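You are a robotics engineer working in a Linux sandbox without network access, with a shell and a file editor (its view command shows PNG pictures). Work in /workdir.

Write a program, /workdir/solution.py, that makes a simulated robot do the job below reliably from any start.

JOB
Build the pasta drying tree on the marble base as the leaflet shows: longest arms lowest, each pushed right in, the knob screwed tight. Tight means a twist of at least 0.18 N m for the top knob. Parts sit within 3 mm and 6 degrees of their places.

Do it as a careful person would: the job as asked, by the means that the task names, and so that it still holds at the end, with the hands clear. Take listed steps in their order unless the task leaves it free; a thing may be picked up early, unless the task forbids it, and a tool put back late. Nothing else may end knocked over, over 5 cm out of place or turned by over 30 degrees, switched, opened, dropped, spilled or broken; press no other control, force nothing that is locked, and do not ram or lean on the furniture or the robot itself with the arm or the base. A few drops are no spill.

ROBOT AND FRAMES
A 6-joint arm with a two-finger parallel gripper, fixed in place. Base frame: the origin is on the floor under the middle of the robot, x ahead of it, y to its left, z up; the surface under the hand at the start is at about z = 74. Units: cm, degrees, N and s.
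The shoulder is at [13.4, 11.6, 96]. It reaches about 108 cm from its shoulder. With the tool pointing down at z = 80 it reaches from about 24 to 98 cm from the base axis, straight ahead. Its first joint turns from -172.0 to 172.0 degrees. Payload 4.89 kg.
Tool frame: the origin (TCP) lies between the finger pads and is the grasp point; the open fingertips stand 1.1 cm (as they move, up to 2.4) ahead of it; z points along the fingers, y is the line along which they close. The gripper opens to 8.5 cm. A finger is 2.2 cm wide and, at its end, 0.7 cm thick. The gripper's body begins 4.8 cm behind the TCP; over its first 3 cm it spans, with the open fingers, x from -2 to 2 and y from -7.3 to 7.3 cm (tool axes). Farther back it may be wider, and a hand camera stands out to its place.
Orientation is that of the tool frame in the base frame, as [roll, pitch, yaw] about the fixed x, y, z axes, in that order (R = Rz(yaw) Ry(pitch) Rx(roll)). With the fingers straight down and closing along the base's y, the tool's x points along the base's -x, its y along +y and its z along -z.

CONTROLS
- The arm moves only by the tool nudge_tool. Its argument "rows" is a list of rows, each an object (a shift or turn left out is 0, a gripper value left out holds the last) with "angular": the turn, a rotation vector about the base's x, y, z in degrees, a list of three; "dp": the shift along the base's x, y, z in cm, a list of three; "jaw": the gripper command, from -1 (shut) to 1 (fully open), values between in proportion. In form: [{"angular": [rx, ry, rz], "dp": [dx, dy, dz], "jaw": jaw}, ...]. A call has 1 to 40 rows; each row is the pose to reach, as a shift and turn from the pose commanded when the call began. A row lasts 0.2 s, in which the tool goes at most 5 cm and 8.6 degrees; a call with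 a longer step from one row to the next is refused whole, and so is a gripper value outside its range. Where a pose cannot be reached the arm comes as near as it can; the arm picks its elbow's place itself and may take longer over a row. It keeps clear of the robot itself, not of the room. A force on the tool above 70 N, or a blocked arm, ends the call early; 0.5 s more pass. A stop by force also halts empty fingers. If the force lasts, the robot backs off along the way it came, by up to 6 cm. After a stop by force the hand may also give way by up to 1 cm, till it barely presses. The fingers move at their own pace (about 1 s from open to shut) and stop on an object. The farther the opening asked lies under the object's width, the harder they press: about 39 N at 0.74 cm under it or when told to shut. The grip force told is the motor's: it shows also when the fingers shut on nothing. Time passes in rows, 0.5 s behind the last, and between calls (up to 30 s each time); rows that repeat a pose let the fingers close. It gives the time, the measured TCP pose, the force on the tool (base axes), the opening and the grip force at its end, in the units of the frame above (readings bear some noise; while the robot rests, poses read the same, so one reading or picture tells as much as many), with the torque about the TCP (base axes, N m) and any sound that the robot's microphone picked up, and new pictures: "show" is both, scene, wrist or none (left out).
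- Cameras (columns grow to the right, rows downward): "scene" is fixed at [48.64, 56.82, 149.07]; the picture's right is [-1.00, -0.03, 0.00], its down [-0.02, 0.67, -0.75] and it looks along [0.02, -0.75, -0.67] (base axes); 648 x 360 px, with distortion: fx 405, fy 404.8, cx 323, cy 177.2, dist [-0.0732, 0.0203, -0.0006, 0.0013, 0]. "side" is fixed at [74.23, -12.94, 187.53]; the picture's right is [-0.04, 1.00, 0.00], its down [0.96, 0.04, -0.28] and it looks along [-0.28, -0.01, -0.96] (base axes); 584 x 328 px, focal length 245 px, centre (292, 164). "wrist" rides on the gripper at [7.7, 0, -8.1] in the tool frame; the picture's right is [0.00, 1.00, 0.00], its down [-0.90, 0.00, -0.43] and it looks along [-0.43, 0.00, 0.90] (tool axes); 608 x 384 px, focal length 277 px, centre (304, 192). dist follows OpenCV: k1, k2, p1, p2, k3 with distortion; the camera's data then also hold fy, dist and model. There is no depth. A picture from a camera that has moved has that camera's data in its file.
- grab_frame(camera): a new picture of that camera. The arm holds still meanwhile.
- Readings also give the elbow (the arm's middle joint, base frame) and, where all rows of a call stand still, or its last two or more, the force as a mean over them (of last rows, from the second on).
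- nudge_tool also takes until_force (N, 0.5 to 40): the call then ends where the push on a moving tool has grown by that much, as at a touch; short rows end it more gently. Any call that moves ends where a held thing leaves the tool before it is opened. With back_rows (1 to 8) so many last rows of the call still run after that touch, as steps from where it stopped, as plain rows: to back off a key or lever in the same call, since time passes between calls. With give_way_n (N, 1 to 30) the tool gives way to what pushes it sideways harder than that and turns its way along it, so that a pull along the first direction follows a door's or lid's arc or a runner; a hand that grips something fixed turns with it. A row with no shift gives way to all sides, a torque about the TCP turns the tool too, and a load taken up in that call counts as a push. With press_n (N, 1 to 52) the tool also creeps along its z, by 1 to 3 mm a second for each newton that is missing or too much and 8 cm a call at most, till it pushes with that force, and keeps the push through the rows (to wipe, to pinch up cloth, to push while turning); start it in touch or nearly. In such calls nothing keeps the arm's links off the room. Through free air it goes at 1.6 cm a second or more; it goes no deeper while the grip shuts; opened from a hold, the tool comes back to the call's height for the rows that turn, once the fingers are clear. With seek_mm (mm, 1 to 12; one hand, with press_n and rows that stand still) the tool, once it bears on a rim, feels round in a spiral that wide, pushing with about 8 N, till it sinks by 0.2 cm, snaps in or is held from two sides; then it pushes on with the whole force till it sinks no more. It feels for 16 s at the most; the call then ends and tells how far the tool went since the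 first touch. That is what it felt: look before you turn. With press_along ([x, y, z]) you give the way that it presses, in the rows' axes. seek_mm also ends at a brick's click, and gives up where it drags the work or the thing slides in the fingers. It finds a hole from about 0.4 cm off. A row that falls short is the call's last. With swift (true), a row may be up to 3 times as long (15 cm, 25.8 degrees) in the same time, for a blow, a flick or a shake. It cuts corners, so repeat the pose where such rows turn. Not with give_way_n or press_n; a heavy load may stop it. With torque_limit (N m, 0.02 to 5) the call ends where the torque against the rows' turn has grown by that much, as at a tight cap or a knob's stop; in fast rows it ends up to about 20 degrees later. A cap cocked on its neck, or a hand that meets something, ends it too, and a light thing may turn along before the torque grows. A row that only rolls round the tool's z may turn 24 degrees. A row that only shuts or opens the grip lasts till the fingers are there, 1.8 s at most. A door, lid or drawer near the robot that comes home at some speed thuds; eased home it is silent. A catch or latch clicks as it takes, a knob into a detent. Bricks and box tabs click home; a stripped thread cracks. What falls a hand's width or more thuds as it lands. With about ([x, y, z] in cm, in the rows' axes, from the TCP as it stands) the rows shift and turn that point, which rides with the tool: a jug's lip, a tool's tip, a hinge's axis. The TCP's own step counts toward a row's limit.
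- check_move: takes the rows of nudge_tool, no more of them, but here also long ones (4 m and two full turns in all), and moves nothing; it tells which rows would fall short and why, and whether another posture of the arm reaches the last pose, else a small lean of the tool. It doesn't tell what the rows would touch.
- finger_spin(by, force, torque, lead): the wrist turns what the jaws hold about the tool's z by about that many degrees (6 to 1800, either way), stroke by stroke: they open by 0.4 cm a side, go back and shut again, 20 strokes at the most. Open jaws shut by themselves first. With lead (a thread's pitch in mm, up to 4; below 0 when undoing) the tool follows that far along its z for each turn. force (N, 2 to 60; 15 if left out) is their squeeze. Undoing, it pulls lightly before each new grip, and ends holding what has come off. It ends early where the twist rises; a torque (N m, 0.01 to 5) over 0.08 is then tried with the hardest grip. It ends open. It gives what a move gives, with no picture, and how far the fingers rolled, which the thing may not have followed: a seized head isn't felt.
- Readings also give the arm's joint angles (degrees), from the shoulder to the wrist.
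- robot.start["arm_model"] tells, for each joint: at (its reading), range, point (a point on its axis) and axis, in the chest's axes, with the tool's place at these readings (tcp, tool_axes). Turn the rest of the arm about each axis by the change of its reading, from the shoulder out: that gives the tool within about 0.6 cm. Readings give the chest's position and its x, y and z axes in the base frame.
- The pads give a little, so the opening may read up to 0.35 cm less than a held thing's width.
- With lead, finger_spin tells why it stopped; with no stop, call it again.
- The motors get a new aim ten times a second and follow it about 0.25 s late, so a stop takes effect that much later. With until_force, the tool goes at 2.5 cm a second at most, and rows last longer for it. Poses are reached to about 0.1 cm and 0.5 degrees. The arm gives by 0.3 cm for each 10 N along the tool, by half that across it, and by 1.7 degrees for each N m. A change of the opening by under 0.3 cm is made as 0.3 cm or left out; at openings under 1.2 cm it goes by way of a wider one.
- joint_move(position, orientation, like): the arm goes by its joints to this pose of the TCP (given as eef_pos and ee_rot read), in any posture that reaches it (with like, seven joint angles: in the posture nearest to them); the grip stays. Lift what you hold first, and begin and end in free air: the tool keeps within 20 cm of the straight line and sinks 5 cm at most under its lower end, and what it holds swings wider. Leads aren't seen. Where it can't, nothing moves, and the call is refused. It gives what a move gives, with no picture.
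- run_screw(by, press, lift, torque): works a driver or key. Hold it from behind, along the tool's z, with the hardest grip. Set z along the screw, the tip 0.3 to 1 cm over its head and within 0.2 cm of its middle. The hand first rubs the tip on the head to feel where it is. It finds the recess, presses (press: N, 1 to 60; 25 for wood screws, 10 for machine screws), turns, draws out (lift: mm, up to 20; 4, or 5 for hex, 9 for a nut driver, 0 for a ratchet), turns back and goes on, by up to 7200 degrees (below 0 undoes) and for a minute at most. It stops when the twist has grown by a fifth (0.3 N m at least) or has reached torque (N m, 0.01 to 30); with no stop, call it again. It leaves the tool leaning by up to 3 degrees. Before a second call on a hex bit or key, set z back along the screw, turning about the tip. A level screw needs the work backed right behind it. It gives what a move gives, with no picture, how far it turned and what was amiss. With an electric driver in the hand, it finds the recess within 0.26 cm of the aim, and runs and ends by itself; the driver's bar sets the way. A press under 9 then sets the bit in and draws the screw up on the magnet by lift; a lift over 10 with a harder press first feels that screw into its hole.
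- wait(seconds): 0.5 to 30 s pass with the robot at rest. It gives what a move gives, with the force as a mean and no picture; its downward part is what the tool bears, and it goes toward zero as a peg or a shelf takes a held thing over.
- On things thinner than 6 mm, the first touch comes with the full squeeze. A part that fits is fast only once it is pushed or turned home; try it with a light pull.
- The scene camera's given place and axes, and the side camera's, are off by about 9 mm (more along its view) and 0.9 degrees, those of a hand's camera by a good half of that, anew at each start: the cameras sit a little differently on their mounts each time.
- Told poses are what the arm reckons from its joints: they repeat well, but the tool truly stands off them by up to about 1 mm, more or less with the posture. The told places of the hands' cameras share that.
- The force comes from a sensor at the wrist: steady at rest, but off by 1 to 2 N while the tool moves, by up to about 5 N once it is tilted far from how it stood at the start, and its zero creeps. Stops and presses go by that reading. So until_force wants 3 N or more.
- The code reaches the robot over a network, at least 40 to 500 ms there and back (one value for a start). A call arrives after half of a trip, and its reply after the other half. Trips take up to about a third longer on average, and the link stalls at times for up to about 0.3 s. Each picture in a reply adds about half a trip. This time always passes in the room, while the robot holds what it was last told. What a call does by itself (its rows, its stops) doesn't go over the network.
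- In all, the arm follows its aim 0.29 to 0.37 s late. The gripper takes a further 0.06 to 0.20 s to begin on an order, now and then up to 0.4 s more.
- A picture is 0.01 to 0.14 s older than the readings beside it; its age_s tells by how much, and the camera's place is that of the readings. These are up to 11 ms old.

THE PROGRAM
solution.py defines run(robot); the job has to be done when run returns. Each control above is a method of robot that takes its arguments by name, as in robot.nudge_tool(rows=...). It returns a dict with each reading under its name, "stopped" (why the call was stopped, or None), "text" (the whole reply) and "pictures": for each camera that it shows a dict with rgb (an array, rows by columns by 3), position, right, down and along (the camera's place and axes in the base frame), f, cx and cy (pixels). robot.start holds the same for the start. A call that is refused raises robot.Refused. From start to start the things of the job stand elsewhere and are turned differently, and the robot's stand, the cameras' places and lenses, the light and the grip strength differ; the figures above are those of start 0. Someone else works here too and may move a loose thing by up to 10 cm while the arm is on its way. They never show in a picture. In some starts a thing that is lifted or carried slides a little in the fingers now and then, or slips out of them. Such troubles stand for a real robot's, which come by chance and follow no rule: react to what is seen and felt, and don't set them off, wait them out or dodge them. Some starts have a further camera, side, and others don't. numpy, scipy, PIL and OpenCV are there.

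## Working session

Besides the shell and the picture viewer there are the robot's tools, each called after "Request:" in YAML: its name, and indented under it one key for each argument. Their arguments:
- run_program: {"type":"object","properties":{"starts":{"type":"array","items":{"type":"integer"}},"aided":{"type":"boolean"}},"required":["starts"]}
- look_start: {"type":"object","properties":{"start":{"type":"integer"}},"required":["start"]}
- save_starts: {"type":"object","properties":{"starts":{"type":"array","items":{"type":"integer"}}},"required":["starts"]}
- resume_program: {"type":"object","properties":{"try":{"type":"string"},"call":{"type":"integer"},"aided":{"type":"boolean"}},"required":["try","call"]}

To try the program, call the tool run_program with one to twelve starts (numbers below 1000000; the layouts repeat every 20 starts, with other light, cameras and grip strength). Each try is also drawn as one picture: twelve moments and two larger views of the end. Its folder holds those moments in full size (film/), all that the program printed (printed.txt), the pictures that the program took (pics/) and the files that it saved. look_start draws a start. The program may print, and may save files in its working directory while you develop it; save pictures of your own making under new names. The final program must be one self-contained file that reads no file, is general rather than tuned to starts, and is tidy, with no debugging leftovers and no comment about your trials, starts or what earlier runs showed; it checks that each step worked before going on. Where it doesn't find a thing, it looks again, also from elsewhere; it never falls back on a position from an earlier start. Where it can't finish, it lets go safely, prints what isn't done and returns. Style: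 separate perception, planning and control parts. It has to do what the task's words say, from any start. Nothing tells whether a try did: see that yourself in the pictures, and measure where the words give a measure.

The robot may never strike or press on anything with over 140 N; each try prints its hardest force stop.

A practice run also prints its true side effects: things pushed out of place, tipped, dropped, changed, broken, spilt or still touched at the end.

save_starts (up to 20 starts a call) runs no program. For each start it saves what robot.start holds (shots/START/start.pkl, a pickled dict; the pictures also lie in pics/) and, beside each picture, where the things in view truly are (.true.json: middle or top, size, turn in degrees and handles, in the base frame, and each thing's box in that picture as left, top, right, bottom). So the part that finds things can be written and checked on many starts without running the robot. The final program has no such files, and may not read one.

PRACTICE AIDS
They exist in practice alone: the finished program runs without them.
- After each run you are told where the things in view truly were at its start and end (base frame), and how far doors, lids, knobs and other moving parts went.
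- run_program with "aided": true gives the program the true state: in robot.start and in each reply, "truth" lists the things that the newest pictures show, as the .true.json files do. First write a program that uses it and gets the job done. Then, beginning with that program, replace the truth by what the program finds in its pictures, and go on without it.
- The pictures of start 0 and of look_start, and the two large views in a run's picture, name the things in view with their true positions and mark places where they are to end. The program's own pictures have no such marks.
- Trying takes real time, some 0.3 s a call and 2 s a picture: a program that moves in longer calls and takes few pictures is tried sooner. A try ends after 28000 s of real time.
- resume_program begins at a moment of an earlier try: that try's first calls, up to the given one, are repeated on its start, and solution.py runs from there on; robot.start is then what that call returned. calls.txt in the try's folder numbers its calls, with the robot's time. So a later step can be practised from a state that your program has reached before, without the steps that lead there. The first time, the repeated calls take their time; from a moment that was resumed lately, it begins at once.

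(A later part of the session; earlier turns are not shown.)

View /workdir/v/a.png

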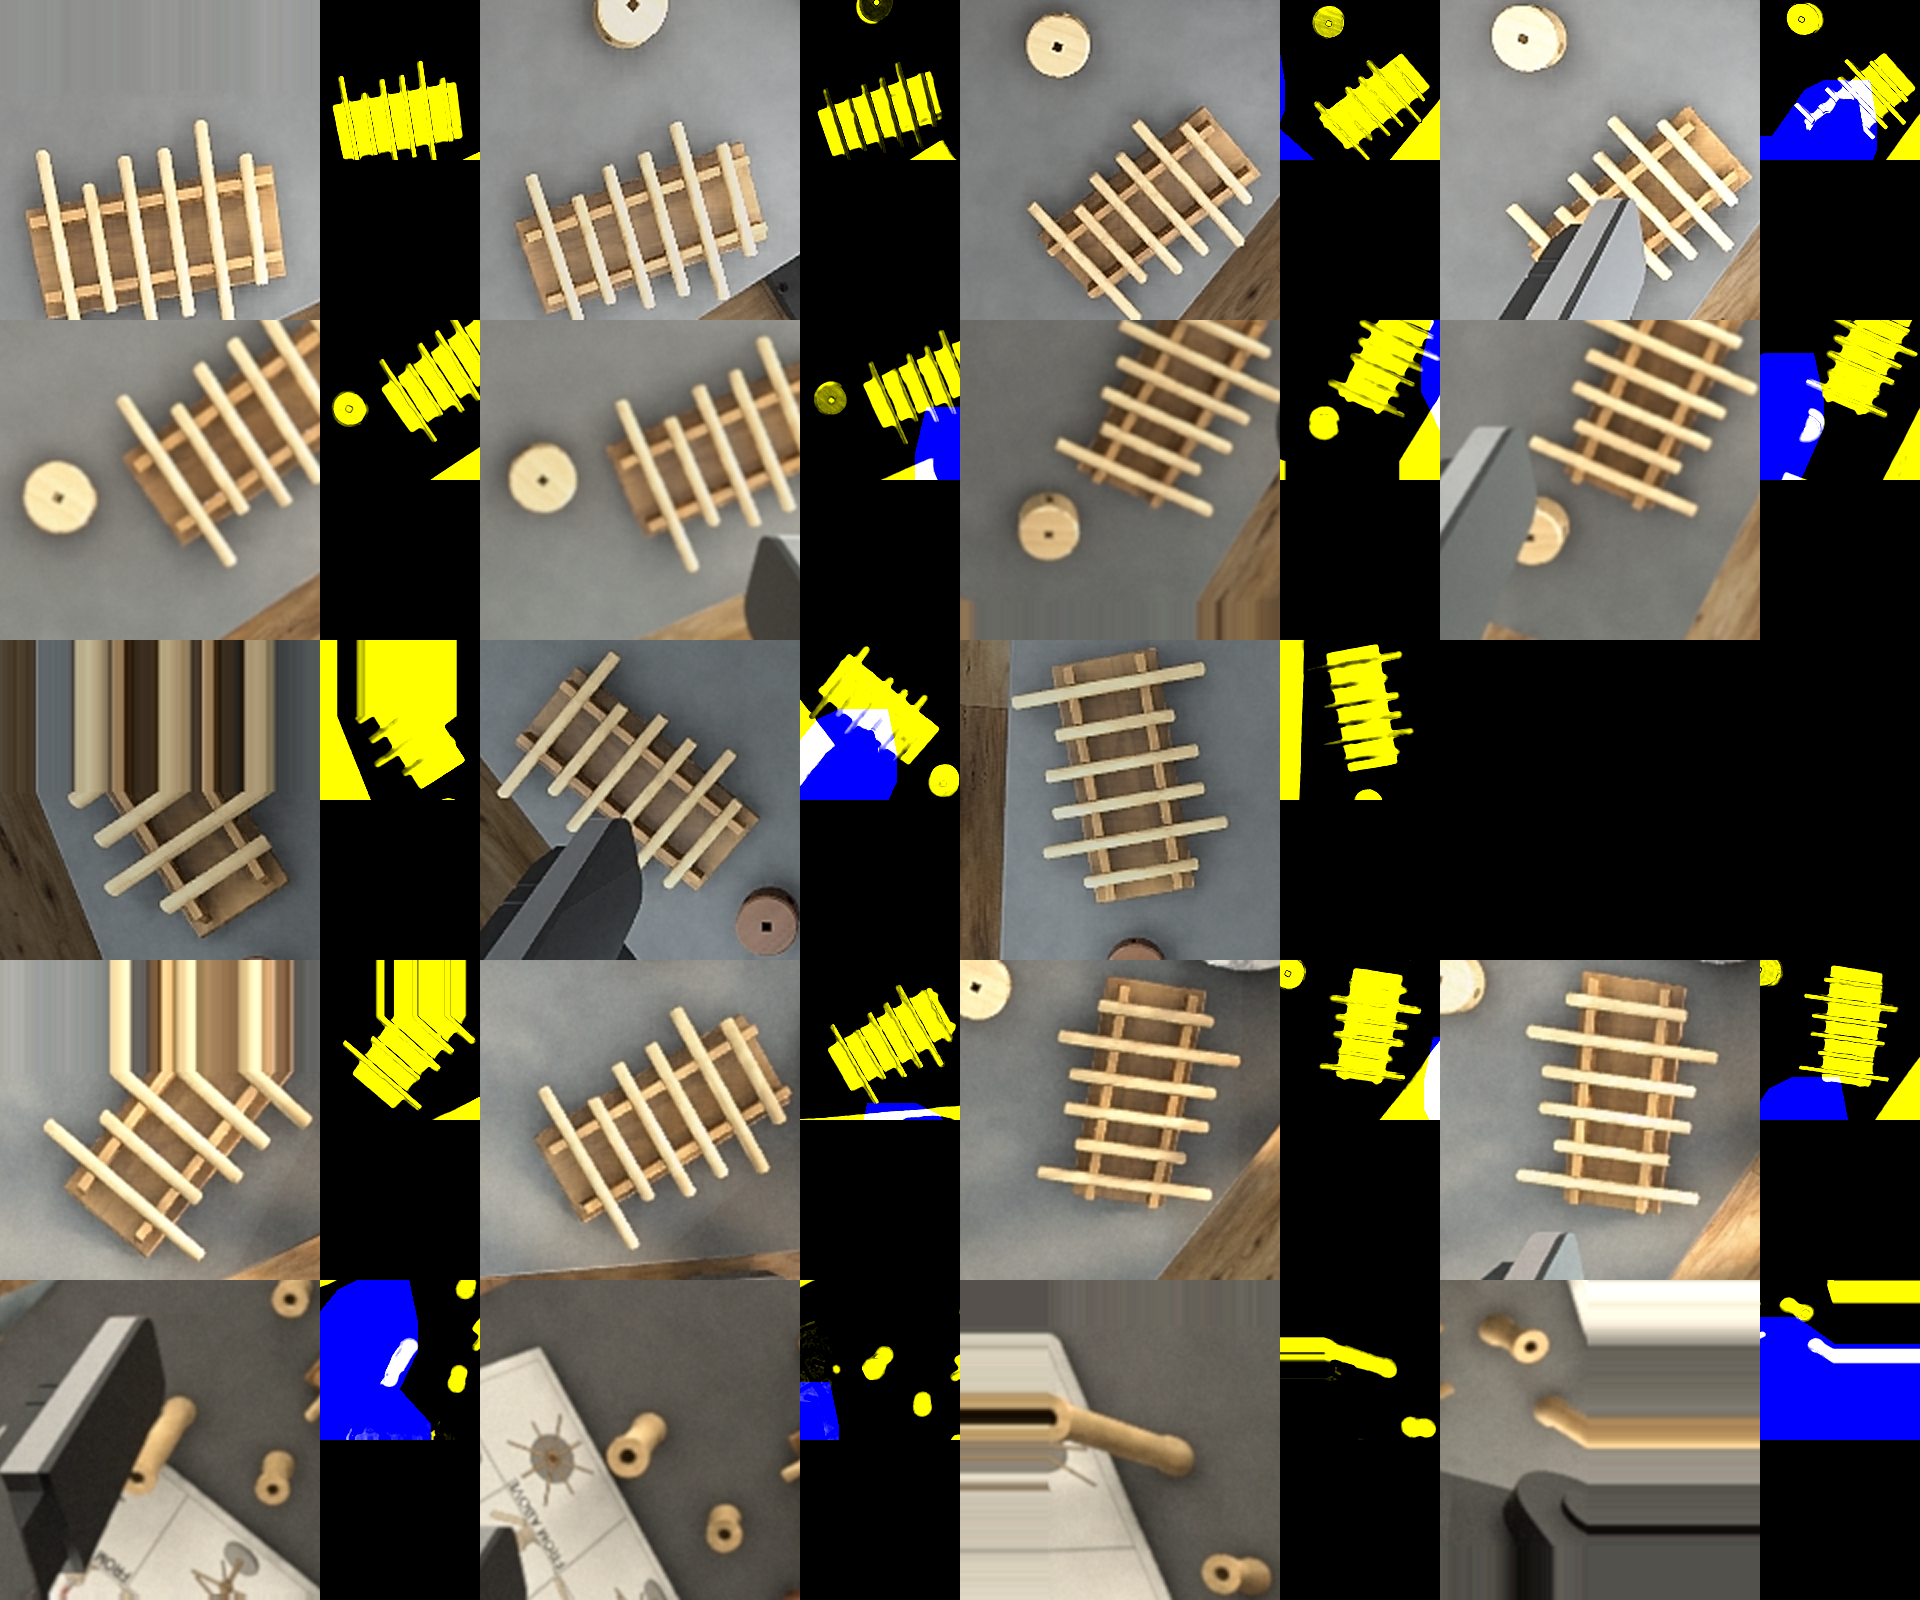

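```bash
cd /workdir && ls && ls src dev runs && wc -l src/*.py && cat src/a0_base.py src/a1_things.py
```

```text
dev
env.py
fake.py
ortho.py
ortho2.py
pics
runs
shots
solution.py
src
start0
t.py
t_kin.py
tr.py
v
vw.py
dev:
e1.py
e10.py
e11.py
e12.py
e2.py
e3.py
e4.py
e5.py
e6.py
e7.py
e8.py
e9.py
lib0.py
rec.py

runs:
002_start5
003_start0
004_start0
005_start0
006_start0
007_start0
008_start0
009_start0
010_start0
011_start0
012_start0
013_start3
014_start0
014_start1
014_start10
014_start11
014_start13
014_start15
014_start16
014_start18
014_start2
014_start4
014_start5
014_start7

src:
a0_base.py
a1_things.py
a2_see.py
a2b_fit.py
a2c_find.py
a3_plan.py
a4_control.py
  104 src/a0_base.py
  104 src/a1_things.py
  104 src/a2_see.py
  136 src/a2b_fit.py
  195 src/a2c_find.py
  149 src/a3_plan.py
   81 src/a4_control.py
  873 total
"""Builds the pasta drying tree on its marble base.

The hand camera surveys the table. Then, in the leaflet's order, each part is looked at again,
gripped, measured in the hand against the rod or its socket, and put in under a force limit.
Sections: geometry, things, perception, planning, control, job. Units: cm, degrees, N.
"""
from dataclasses import dataclass
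from itertools import product

import cv2
import numpy as np
from scipy.optimize import least_squares
from scipy.spatial.transform import Rotation


class Trouble(Exception):
    """A step did not work."""


# ======================================================================================
# Geometry. A pose is a 4 x 4 matrix.
# ======================================================================================

UP = np.array([0.0, 0.0, 1.0])


def unit(v):
    return np.asarray(v, float) / np.linalg.norm(v, axis=-1, keepdims=True)


def dot(a, b):
    return np.sum(a * b, -1)


def heading(degrees):
    """The level unit vector with this azimuth."""
    a = np.radians(degrees)
    return np.stack([np.cos(a), np.sin(a), np.zeros_like(a)], -1)


def azimuth(v):
    return np.degrees(np.arctan2(v[1], v[0]))


def wrap(angle, period=360.0):
    return (angle + period / 2) % period - period / 2


def turn(*vector):
    """The rotation matrix of a rotation vector."""
    return Rotation.from_rotvec(vector, degrees=True).as_matrix()


def turn_vector(matrix):
    return Rotation.from_matrix(matrix).as_rotvec(degrees=True)


def pose(position=(0, 0, 0), rotation=np.eye(3)):
    result = np.eye(4)
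    result[:3, :3], result[:3, 3] = rotation, position
    return result


def inverse(frame):
    return pose(-frame[:3, :3].T @ frame[:3, 3], frame[:3, :3].T)


def place(frame, points):
    """Points given in the frame, in the frame's parent."""
    return np.asarray(points) @ frame[:3, :3].T + frame[:3, 3]


def shifted(frame, shift):
    return pose(frame[:3, 3] + shift, frame[:3, :3])


def nudged(frame, change):
    """The frame shifted by change[:3] and turned by change[3:], both in its own axes."""
    return frame @ pose(change[:3], turn(*change[3:]))


def offset(frame, other):
    """The change that nudges the frame onto the other."""
    step = inverse(frame) @ other
    return np.r_[step[:3, 3], turn_vector(step[:3, :3])]


def upright(position, yaw=0.0):
    return pose(position, turn(0, 0, yaw))


def lying(position, yaw):
    """A frame whose z is level at this azimuth and whose x points up."""
    return pose(position, np.c_[UP, np.cross(heading(yaw), UP), heading(yaw)])


def leaning(yaw, tilt):
    """Tool axes with the camera side toward yaw and the fingers tilted that way from straight down."""
    return turn(0, 0, yaw) @ np.diag([1.0, -1.0, -1.0]) @ turn(0, tilt, 0)


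def box_corners(*spans):
    return np.array(list(product(*spans)), float)


# ======================================================================================
# Things: the robot's hand and the parts of the kit.
# ======================================================================================

TABLE = 74.0
WIDEST = 8.53
CAMERA_MOUNT = pose([7.69, 0.0, -8.11], turn(0, -25.5, 0) @ turn(0, 0, 90))


def fingertip(opening):
    """How far the fingertips stand ahead of the TCP."""
    return 1.1 + np.sqrt(5.7 ** 2 - (opening / 2 - 0.6) ** 2) - 4.37


@dataclass(frozen=True, eq=False)
class Kind:
    """A turned shape about the z axis, with its origin in its middle."""
    name: str
    family: str
    profile: np.ndarray  # (radius, z) from bottom to top
    dark: bool = False

    @property
    def length(self):
        return 2 * self.profile[-1, 1]

    @property
    def radius(self):
        return self.profile[:, 0].max()

    @property
    def sockets(self):
        """The azimuths of a hub's sockets; the faces of its square bore lie at 0, 90, ..."""
        return np.arange(4) * 90.0 + 45.0 * self.dark if self.family == "hub" else []


def mirrored(length, *end):
    """The profile of a shape with two like ends, each given as (radius, distance from the end)."""
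    half = np.array(end) - (0, length / 2)
    return np.r_[half, half[::-1] * (1, -1)]


SLEEVE_END = (1.5, 0), (1.5, 0.5), (1.2, 1.4)
LONG_SLEEVE = Kind("long sleeve", "sleeve", mirrored(10.0, *SLEEVE_END))
SHORT_SLEEVE = Kind("short sleeve", "sleeve", mirrored(3.6, *SLEEVE_END))
PALE_HUB = Kind("pale hub", "hub", mirrored(2.4, (2.65, 0), (2.8, 0.15)))
DARK_HUB = Kind("dark hub", "hub", PALE_HUB.profile, dark=True)
LONG_ARM, MEDIUM_ARM, SHORT_ARM = (Kind(f"{size} arm", "arm", mirrored(length, (0.35, 0), (0.5, 0.15)))
                                   for size, length in (("long", 16.0), ("medium", 13.0), ("short", 10.0)))
KNOB = Kind("knob", "knob", np.array([(1.15, -2.02), (1.15, -0.57), (1.7, 0.03), (1.7, 0.93), (1.18, 1.53),
                                      (0.05, 2.02)]), dark=True)
MARBLE = Kind("marble base", "base", mirrored(2.4, (8.3, 0), (8.5, 0.2)))

LEAFLET_STEPS = ([LONG_SLEEVE, PALE_HUB] + [LONG_ARM] * 4 + [SHORT_SLEEVE, DARK_HUB] + [MEDIUM_ARM] * 4
                 + [SHORT_SLEEVE, PALE_HUB] + [SHORT_ARM] * 4 + [KNOB])

SQUARE_BORE, ROUND_BORE, SOCKET_WIDTH, SOCKET_DEPTH = 0.86, 1.2, 1.05, 2.0
ROD_WIDTH, STUD_WIDTH = 0.8, 0.6
ROD_SHOULDER, ROD_TOP = 25.4, 26.9  # above the middle of the marble
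RACK_HEIGHT = 2.05  # of an arm's axis above the table
LEAFLET_WIDTH, LEAFLET_HEIGHT, LEAFLET_DEPTH = 42.0, 26.7, 13.0


@dataclass
class Solid:
    """A box (three half sizes) or a cylinder along z (radius and half length)."""
    frame: np.ndarray
    half: tuple

    def distance(self, points):
        local = np.abs((points - self.frame[:3, 3]) @ self.frame[:3, :3])
        if len(self.half) == 2:
            local = np.stack([np.hypot(local[..., 0], local[..., 1]), local[..., 2]], -1)
        over = local - self.half
        return np.linalg.norm(np.maximum(over, 0), axis=-1) + np.minimum(over.max(-1), 0)

    def corners(self):
        if len(self.half) == 3:
            return place(self.frame, box_corners(*[(-half, half) for half in self.half]))
        ring = self.half[0] * heading(np.arange(0, 360, 20))
        return place(self.frame, np.r_[ring - self.half[1] * UP, ring + self.half[1] * UP])


@dataclass(eq=False)
class Part:
    kind: Kind
    pose: np.ndarray

    @property
    def centre(self):
        return self.pose[:3, 3]

    def solid(self, margin=0.0):
        return Solid(self.pose, (self.kind.radius + margin, self.kind.length / 2 + margin))


def leaflet_solids(frame, margin):
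    """The leaning sheet and the prop behind it; the frame lies mid on its lower edge, x toward the prop."""
    lean = np.degrees(np.arctan2(LEAFLET_DEPTH, LEAFLET_HEIGHT))
    sheet = frame @ pose([LEAFLET_DEPTH / 2, 0, LEAFLET_HEIGHT / 2], turn(0, lean, 0))
    half = np.array([0.2, LEAFLET_WIDTH / 2, np.hypot(LEAFLET_DEPTH, LEAFLET_HEIGHT) / 2])
    return [Solid(sheet, half + margin), Solid(sheet @ pose([6, 0, -3]), half + (6, 0, -3) + margin),
            Solid(frame @ pose([10, 0, 0]), half * (0, 1, 0) + (10, 0, 0.5) + margin)]
```

```bash
cd /workdir && cat src/a2_see.py src/a2b_fit.py
```

```text
# ======================================================================================
# Perception
# ======================================================================================

@dataclass
class HandCamera:
    """What is learnt about the hand camera while the job runs."""
    error: tuple = (0.0,) * 6  # its true place against the told one, in its own axes
    cast: float = 0.0  # the warmth that grey has in its pictures


def ramp(value, low, high):
    return np.clip((value - low) / (high - low), 0, 1)


def warmth(rgb):
    return np.log((rgb[..., 0] + 8.0) / (rgb[..., 2] + 8.0))


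def brightness(rgb):
    return np.log(rgb[..., 1] + 8.0)


def woodness(rgb, cast):
    """From 0 to 1: how much a colour looks like wood, which turns white where it is overexposed."""
    return np.maximum(ramp(warmth(rgb) - cast, 0.2, 0.34), ramp(rgb[..., 0], 228, 250))


class View:
    """One picture from the hand camera."""

    def __init__(self, picture, hand_camera, opening):
        self.rgb = np.asarray(picture["rgb"])
        axes = np.c_[picture["right"], picture["down"], picture["along"]]
        self.told = pose(picture["position"], Rotation.from_matrix(axes).as_matrix())
        self.smooth = cv2.GaussianBlur(np.float32(self.rgb), (0, 0), 0.6)
        self.tool = self.told @ inverse(CAMERA_MOUNT)
        self.focal, self.centre = picture["f"], np.array([picture["cx"], picture["cy"]])
        self.hand_camera, self.opening = hand_camera, opening

    @property
    def camera(self):
        return nudged(self.told, self.hand_camera.error)

    def project(self, points):
        local = place(inverse(self.camera), points)
        return self.centre + self.focal * local[..., :2] / np.maximum(local[..., 2:], 0.5)

    def colours(self, pixels):
        """The colours at a two-dimensional array of pixels."""
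        return cv2.remap(self.smooth, np.float32(pixels), None, cv2.INTER_LINEAR, borderMode=cv2.BORDER_REPLICATE)

    def shows(self, pixels, margin=4):
        """Which pixels lie inside the picture."""
        return np.all((pixels > margin) & (pixels < np.array(self.rgb.shape[1::-1]) - margin - 1), -1)

    def rays(self, pixels):
        """Lines of sight in the camera's own axes."""
        return unit(np.c_[(pixels - self.centre) / self.focal, np.ones(len(pixels))])

    def hand_mask(self, margin):
        """The pixels that the gripper covers, and those within the margin of them."""
        mask = np.zeros(self.rgb.shape[:2], np.uint8)
        gap, tip = self.opening / 2, fingertip(self.opening)
        pad = np.r_[box_corners((-1.1, 1.1), (gap, gap + 0.75), [tip]),
                    box_corners((-1.1, 1.1), (gap, gap + 1.3), (tip - 0.65, tip - 3.8))]
        link = np.r_[box_corners((-1.9, 1.9), (gap - 0.3, gap + 2.2), [tip - 3.9]),
                     box_corners((-1.9, 1.9), (0, 7.3), [-6.0])]
        for piece, side in product((pad, link), (1, -1)):
            outline = cv2.convexHull(self.project(place(self.tool, piece * (1, side, 1))).astype(np.int32))
            cv2.fillConvexPoly(mask, outline, 1)
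        return cv2.dilate(mask, np.ones((2 * margin + 1,) * 2, np.uint8)) > 0


def calibrate(views):
    """The mount error that best makes the lines of sight to matching spots meet."""
    sift, matcher = cv2.SIFT_create(1200, contrastThreshold=0.02, enable_precise_upscale=True), cv2.BFMatcher()
    spots = []
    for view in views:
        keys, looks = sift.detectAndCompute(cv2.cvtColor(view.rgb, cv2.COLOR_RGB2GRAY), np.uint8(~view.hand_mask(25)))
        spots.append((view.rays(np.array([key.pt for key in keys]).reshape(-1, 2)), looks))
    pairs = np.array([(i, j, *spots[i][0][best.queryIdx], *spots[j][0][best.trainIdx])
                      for i in range(len(views)) for j in range(i) if min(len(spots[i][0]), len(spots[j][0])) > 1
                      for best, second in matcher.knnMatch(spots[i][1], spots[j][1], 2)
                      if best.distance < 0.7 * second.distance])
    told = np.array([view.told for view in views])

    def misses(error, chosen):
        cameras = told @ nudged(np.eye(4), error)
        one, other = cameras[chosen[:, 0].astype(int)], cameras[chosen[:, 1].astype(int)]
        ray = np.einsum("nij,nj->ni", one[:, :3, :3], chosen[:, 2:5])
        other_ray = np.einsum("nij,nj->ni", other[:, :3, :3], chosen[:, 5:8])
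        baseline = (one - other)[:, :3, 3]
        normal, other_normal = np.cross(baseline, ray), np.cross(baseline, other_ray)
        spread = np.sqrt(dot(normal, normal) + dot(other_normal, other_normal)) + 1e-9
        return views[0].focal * dot(normal, other_ray) / spread

    error = np.zeros(6)
    for gate in (15.0, 4.0, 1.5):
        chosen = pairs[np.abs(misses(error, pairs)) < gate]
        error = least_squares(lambda e: np.r_[misses(e, chosen), np.tile(e / 8, 100)], error,
                              loss="cauchy", f_scale=gate / 4).x
    return error


# ---- Fitting a shape to the edges in pictures ----

OUTLINE, RIM, HOLE = range(3)


def contour(kind, eye):
    """Samples of the edges that a shape shows to an eye in its own frame.

    Rows of point, tangent, direction away from the wood, and the sort of edge."""
    spacing = max(0.1, np.linalg.norm(eye) / 90)
    (radii, levels), steps = kind.profile.T, np.diff(kind.profile, axis=0)
    normals = np.r_[[(0, -1)], unit(steps[:, ::-1] * (1, -1)), [(0, 1)]]
    found = []

    def add(points, tangents, outward, sort):
        points, tangents, outward = np.broadcast_arrays(points, tangents, outward)
        found.append(np.c_[points, tangents, outward, np.full(len(points), sort)])

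    for radius, level, below, above in zip(radii, levels, normals, normals[1:]):
        out = heading(np.linspace(0, 360, int(6.3 * radius / spacing) + 12, endpoint=False))
        points = radius * out + level * UP
        lower, upper = (dot(n[0] * out + n[1] * UP, eye - points) for n in (below, above))
        edge = lower * upper < 0
        if below[0] * above[1] > below[1] * above[0]:
            add(points[edge], np.cross(UP, out[edge]), (below + above)[0] * out[edge] + (below + above)[1] * UP, RIM)
    for (radius, level), step, normal in zip(kind.profile, steps, normals[1:]):
        cosine = (radius - normal[1] / normal[0] * (eye[2] - level)) / (np.hypot(*eye[:2]) + 1e-9)
        count = int(np.linalg.norm(step) / spacing)
        if abs(cosine) < 1 and count:
            for out in heading(azimuth(eye) + np.degrees(np.arccos(cosine)) * np.array([1, -1])):
                along = step[0] * out + step[1] * UP
                shares = (np.arange(count)[:, None] + 0.5) / count
                add(radius * out + level * UP + shares * along, along, normal[0] * out + normal[1] * UP, OUTLINE)

    end = np.sign(eye[2]) * levels[-1] * UP
    out = heading(np.arange(0, 360, 15.0))
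    if abs(unit(eye - end)[2]) > 0.4 and kind.family == "sleeve":
        add(end - 0.1 * unit(end) + ROUND_BORE / 2 * out, np.cross(UP, out), -out, HOLE)
    if abs(unit(eye - end)[2]) > 0.4 and kind.family == "hub":
        for face in out[::6]:
            along = np.cross(UP, face)
            add(end + SQUARE_BORE / 2 * face + np.linspace(-0.3, 0.3, 7)[:, None] * along, along, -face, HOLE)
    for axis in heading(np.array(kind.sockets)):
        if unit(eye - kind.radius * axis) @ axis > 0.3:
            spokes = out[:, :1] * np.cross(UP, axis) + out[:, 1:2] * UP
            depth = np.sqrt(kind.radius ** 2 - (SOCKET_WIDTH / 2 * out[:, :1]) ** 2)
            add(depth * axis + SOCKET_WIDTH / 2 * spokes, np.cross(axis, spokes), -spokes, HOLE)

    samples = np.vstack(found)
    sight = samples[:, None, :3] + np.geomspace(0.2, 8, 16)[:, None] * unit(eye - samples[:, :3])[:, None]
    inside = np.interp(sight[..., 2], levels, radii, left=0, right=0) - np.hypot(sight[..., 0], sight[..., 1])
    return samples[inside.max(1) < 0.03]


def behind_fingers(view, points):
    """Which points the fingers hide, or come close to hiding."""
    local, eye = (place(inverse(view.tool), each) for each in (points, view.camera[:3, 3]))
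    x, y, z = np.moveaxis(local[:, None] + np.linspace(0, 0.9, 90)[:, None] * (eye - local)[:, None], -1, 0)
    gap, back = view.opening / 2, fingertip(view.opening) - z
    pads = (np.abs(x) < 1.25) & (np.abs(np.abs(y) - gap - 0.6) < 0.85) & (back > -0.1) & (back < 4)
    links = (np.abs(x) < 2.0) & (np.abs(y) < 7.5) & (back > 3.7) & ((np.abs(y) > gap - 0.6) | (z < -3.5))
    return (pads | links).any(1)


def find_edges(view, pixels, normals, holes, reach):
    """Along each normal: how far off the best edge lies, and its weight from 0 to 1."""
    steps = np.arange(-reach - 3, reach + 3.1, 0.5)
    rgb = view.colours(pixels[:, None] + steps[:, None] * normals[:, None])
    warm, bright, wood = warmth(rgb) - view.hand_camera.cast, brightness(rgb), woodness(rgb, view.hand_camera.cast)
    inner, outer, steps = np.s_[:, 1:-9], np.s_[:, 9:-1], steps[5:-5]
    darker = bright[inner] - bright[outer]
    stands_out = np.maximum(warm[inner] - warm[outer], 0) * 2 + 0.7 * darker * (1 - ramp(warm[outer], 0.3, 0.6))
    stands_out = np.maximum(stands_out, np.maximum(1.5 * (warm[inner] - warm[outer]), 0.3 * np.abs(darker)))
    likely = np.where(holes[:, None], 1.5 * darker, stands_out * wood[inner])
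    slope = np.linalg.norm(rgb[:, 6:-4] - rgb[:, 4:-6], axis=-1)
    before, here, after = slope[:, :-2], slope[:, 1:-1], slope[:, 2:]
    score = np.tanh(2 * likely[:, 1:-1]) * np.tanh(here / 20) * ((here >= before) & (here > after))
    best = np.arange(len(pixels)), np.argmax(score * np.exp(-0.5 * (steps[1:-1] / reach) ** 2), 1)
    vertex = 0.25 * (before - after)[best] / np.minimum((before - 2 * here + after)[best], -1e-6)
    return steps[1:-1][best[1]] + np.clip(vertex, -0.25, 0.25), np.maximum(score[best], 0)


@dataclass
class Fit:
    pose: np.ndarray
    support: np.ndarray  # for each sort of edge, the share that the pictures bear out; NaN if none is in view

    @property
    def worst(self):
        return np.nan_to_num(self.support, nan=1.0).min() if np.isfinite(self.support).any() else 0.0


def fit(kind, guess, views, spread, reaches=(8, 5, 3, 2, 2), held=False, screens=()):
    """Refines the pose of a shape; spread is how sure the guess is, along and about its own axes.

    A held shape's pose is in the tool frame. The screens are solids that may hide it."""
    change = np.zeros(7)  # the last entry: by how many pixels blur swells the outline
    prior = 1 / np.r_[spread, 0.3]
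    for reach in reaches:
        slopes, gaps, weights, sorts = [], [], [], []
        for view in views:
            frame = (view.tool if held else np.eye(4)) @ nudged(guess, change[:6])
            eye = view.camera[:3, 3]
            samples = contour(kind, place(inverse(frame), eye))
            points = place(frame, samples[:, :3])
            seen = view.shows(view.project(points)) & ~behind_fingers(view, points)
            sight = points[:, None] + np.linspace(0.02, 1, 40)[:, None] ** 2 * (eye - points)[:, None]
            for screen in screens:
                seen &= screen.distance(sight).min(1) > 0
            if not seen.any():
                continue
            local, tangents, outward, sort = np.split(samples[seen], (3, 6, 9), 1)
            pixels = view.project(points[seen])
            along, away = (view.project(place(frame, local + 0.01 * d)) - pixels for d in (tangents, outward))
            normals = unit(along[:, ::-1] * (1, -1) + 1e-12)
            normals *= np.where(dot(normals, away) < 0, -1, 1)[:, None]
            gap, weight = find_edges(view, pixels, normals, sort[:, 0] == HOLE, reach)
            moves = [dot(view.project(place(nudged(frame, d), local)) - pixels, normals) for d in np.eye(6) / 100]
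            slopes.append(np.c_[100 * np.transpose(moves), sort != HOLE])
            gaps.append(gap - change[6] * (sort[:, 0] != HOLE))
            weights.append(weight)
            sorts.append(sort[:, 0])
        if not slopes:
            return Fit(guess, np.full(3, np.nan))
        slopes, gaps, weights, sorts = map(np.concatenate, (slopes, gaps, weights, sorts))
        step = np.zeros(7)
        for scale in (reach / 2, reach / 3, reach / 4, reach / 4):
            trust = weights / (1 + ((gaps - slopes @ step) / scale) ** 2)
            step = np.linalg.solve(slopes.T * trust @ slopes + np.diag(prior ** 2),
                                   slopes.T @ (trust * gaps) - prior ** 2 * change)
        change += step
    agree = (np.abs(gaps - slopes @ step) < 1.2) & (weights > 0.15)
    return Fit(nudged(guess, change[:6]),
               np.array([agree[sorts == sort].mean() if (sorts == sort).sum() > 4 else np.nan for sort in range(3)]))
```

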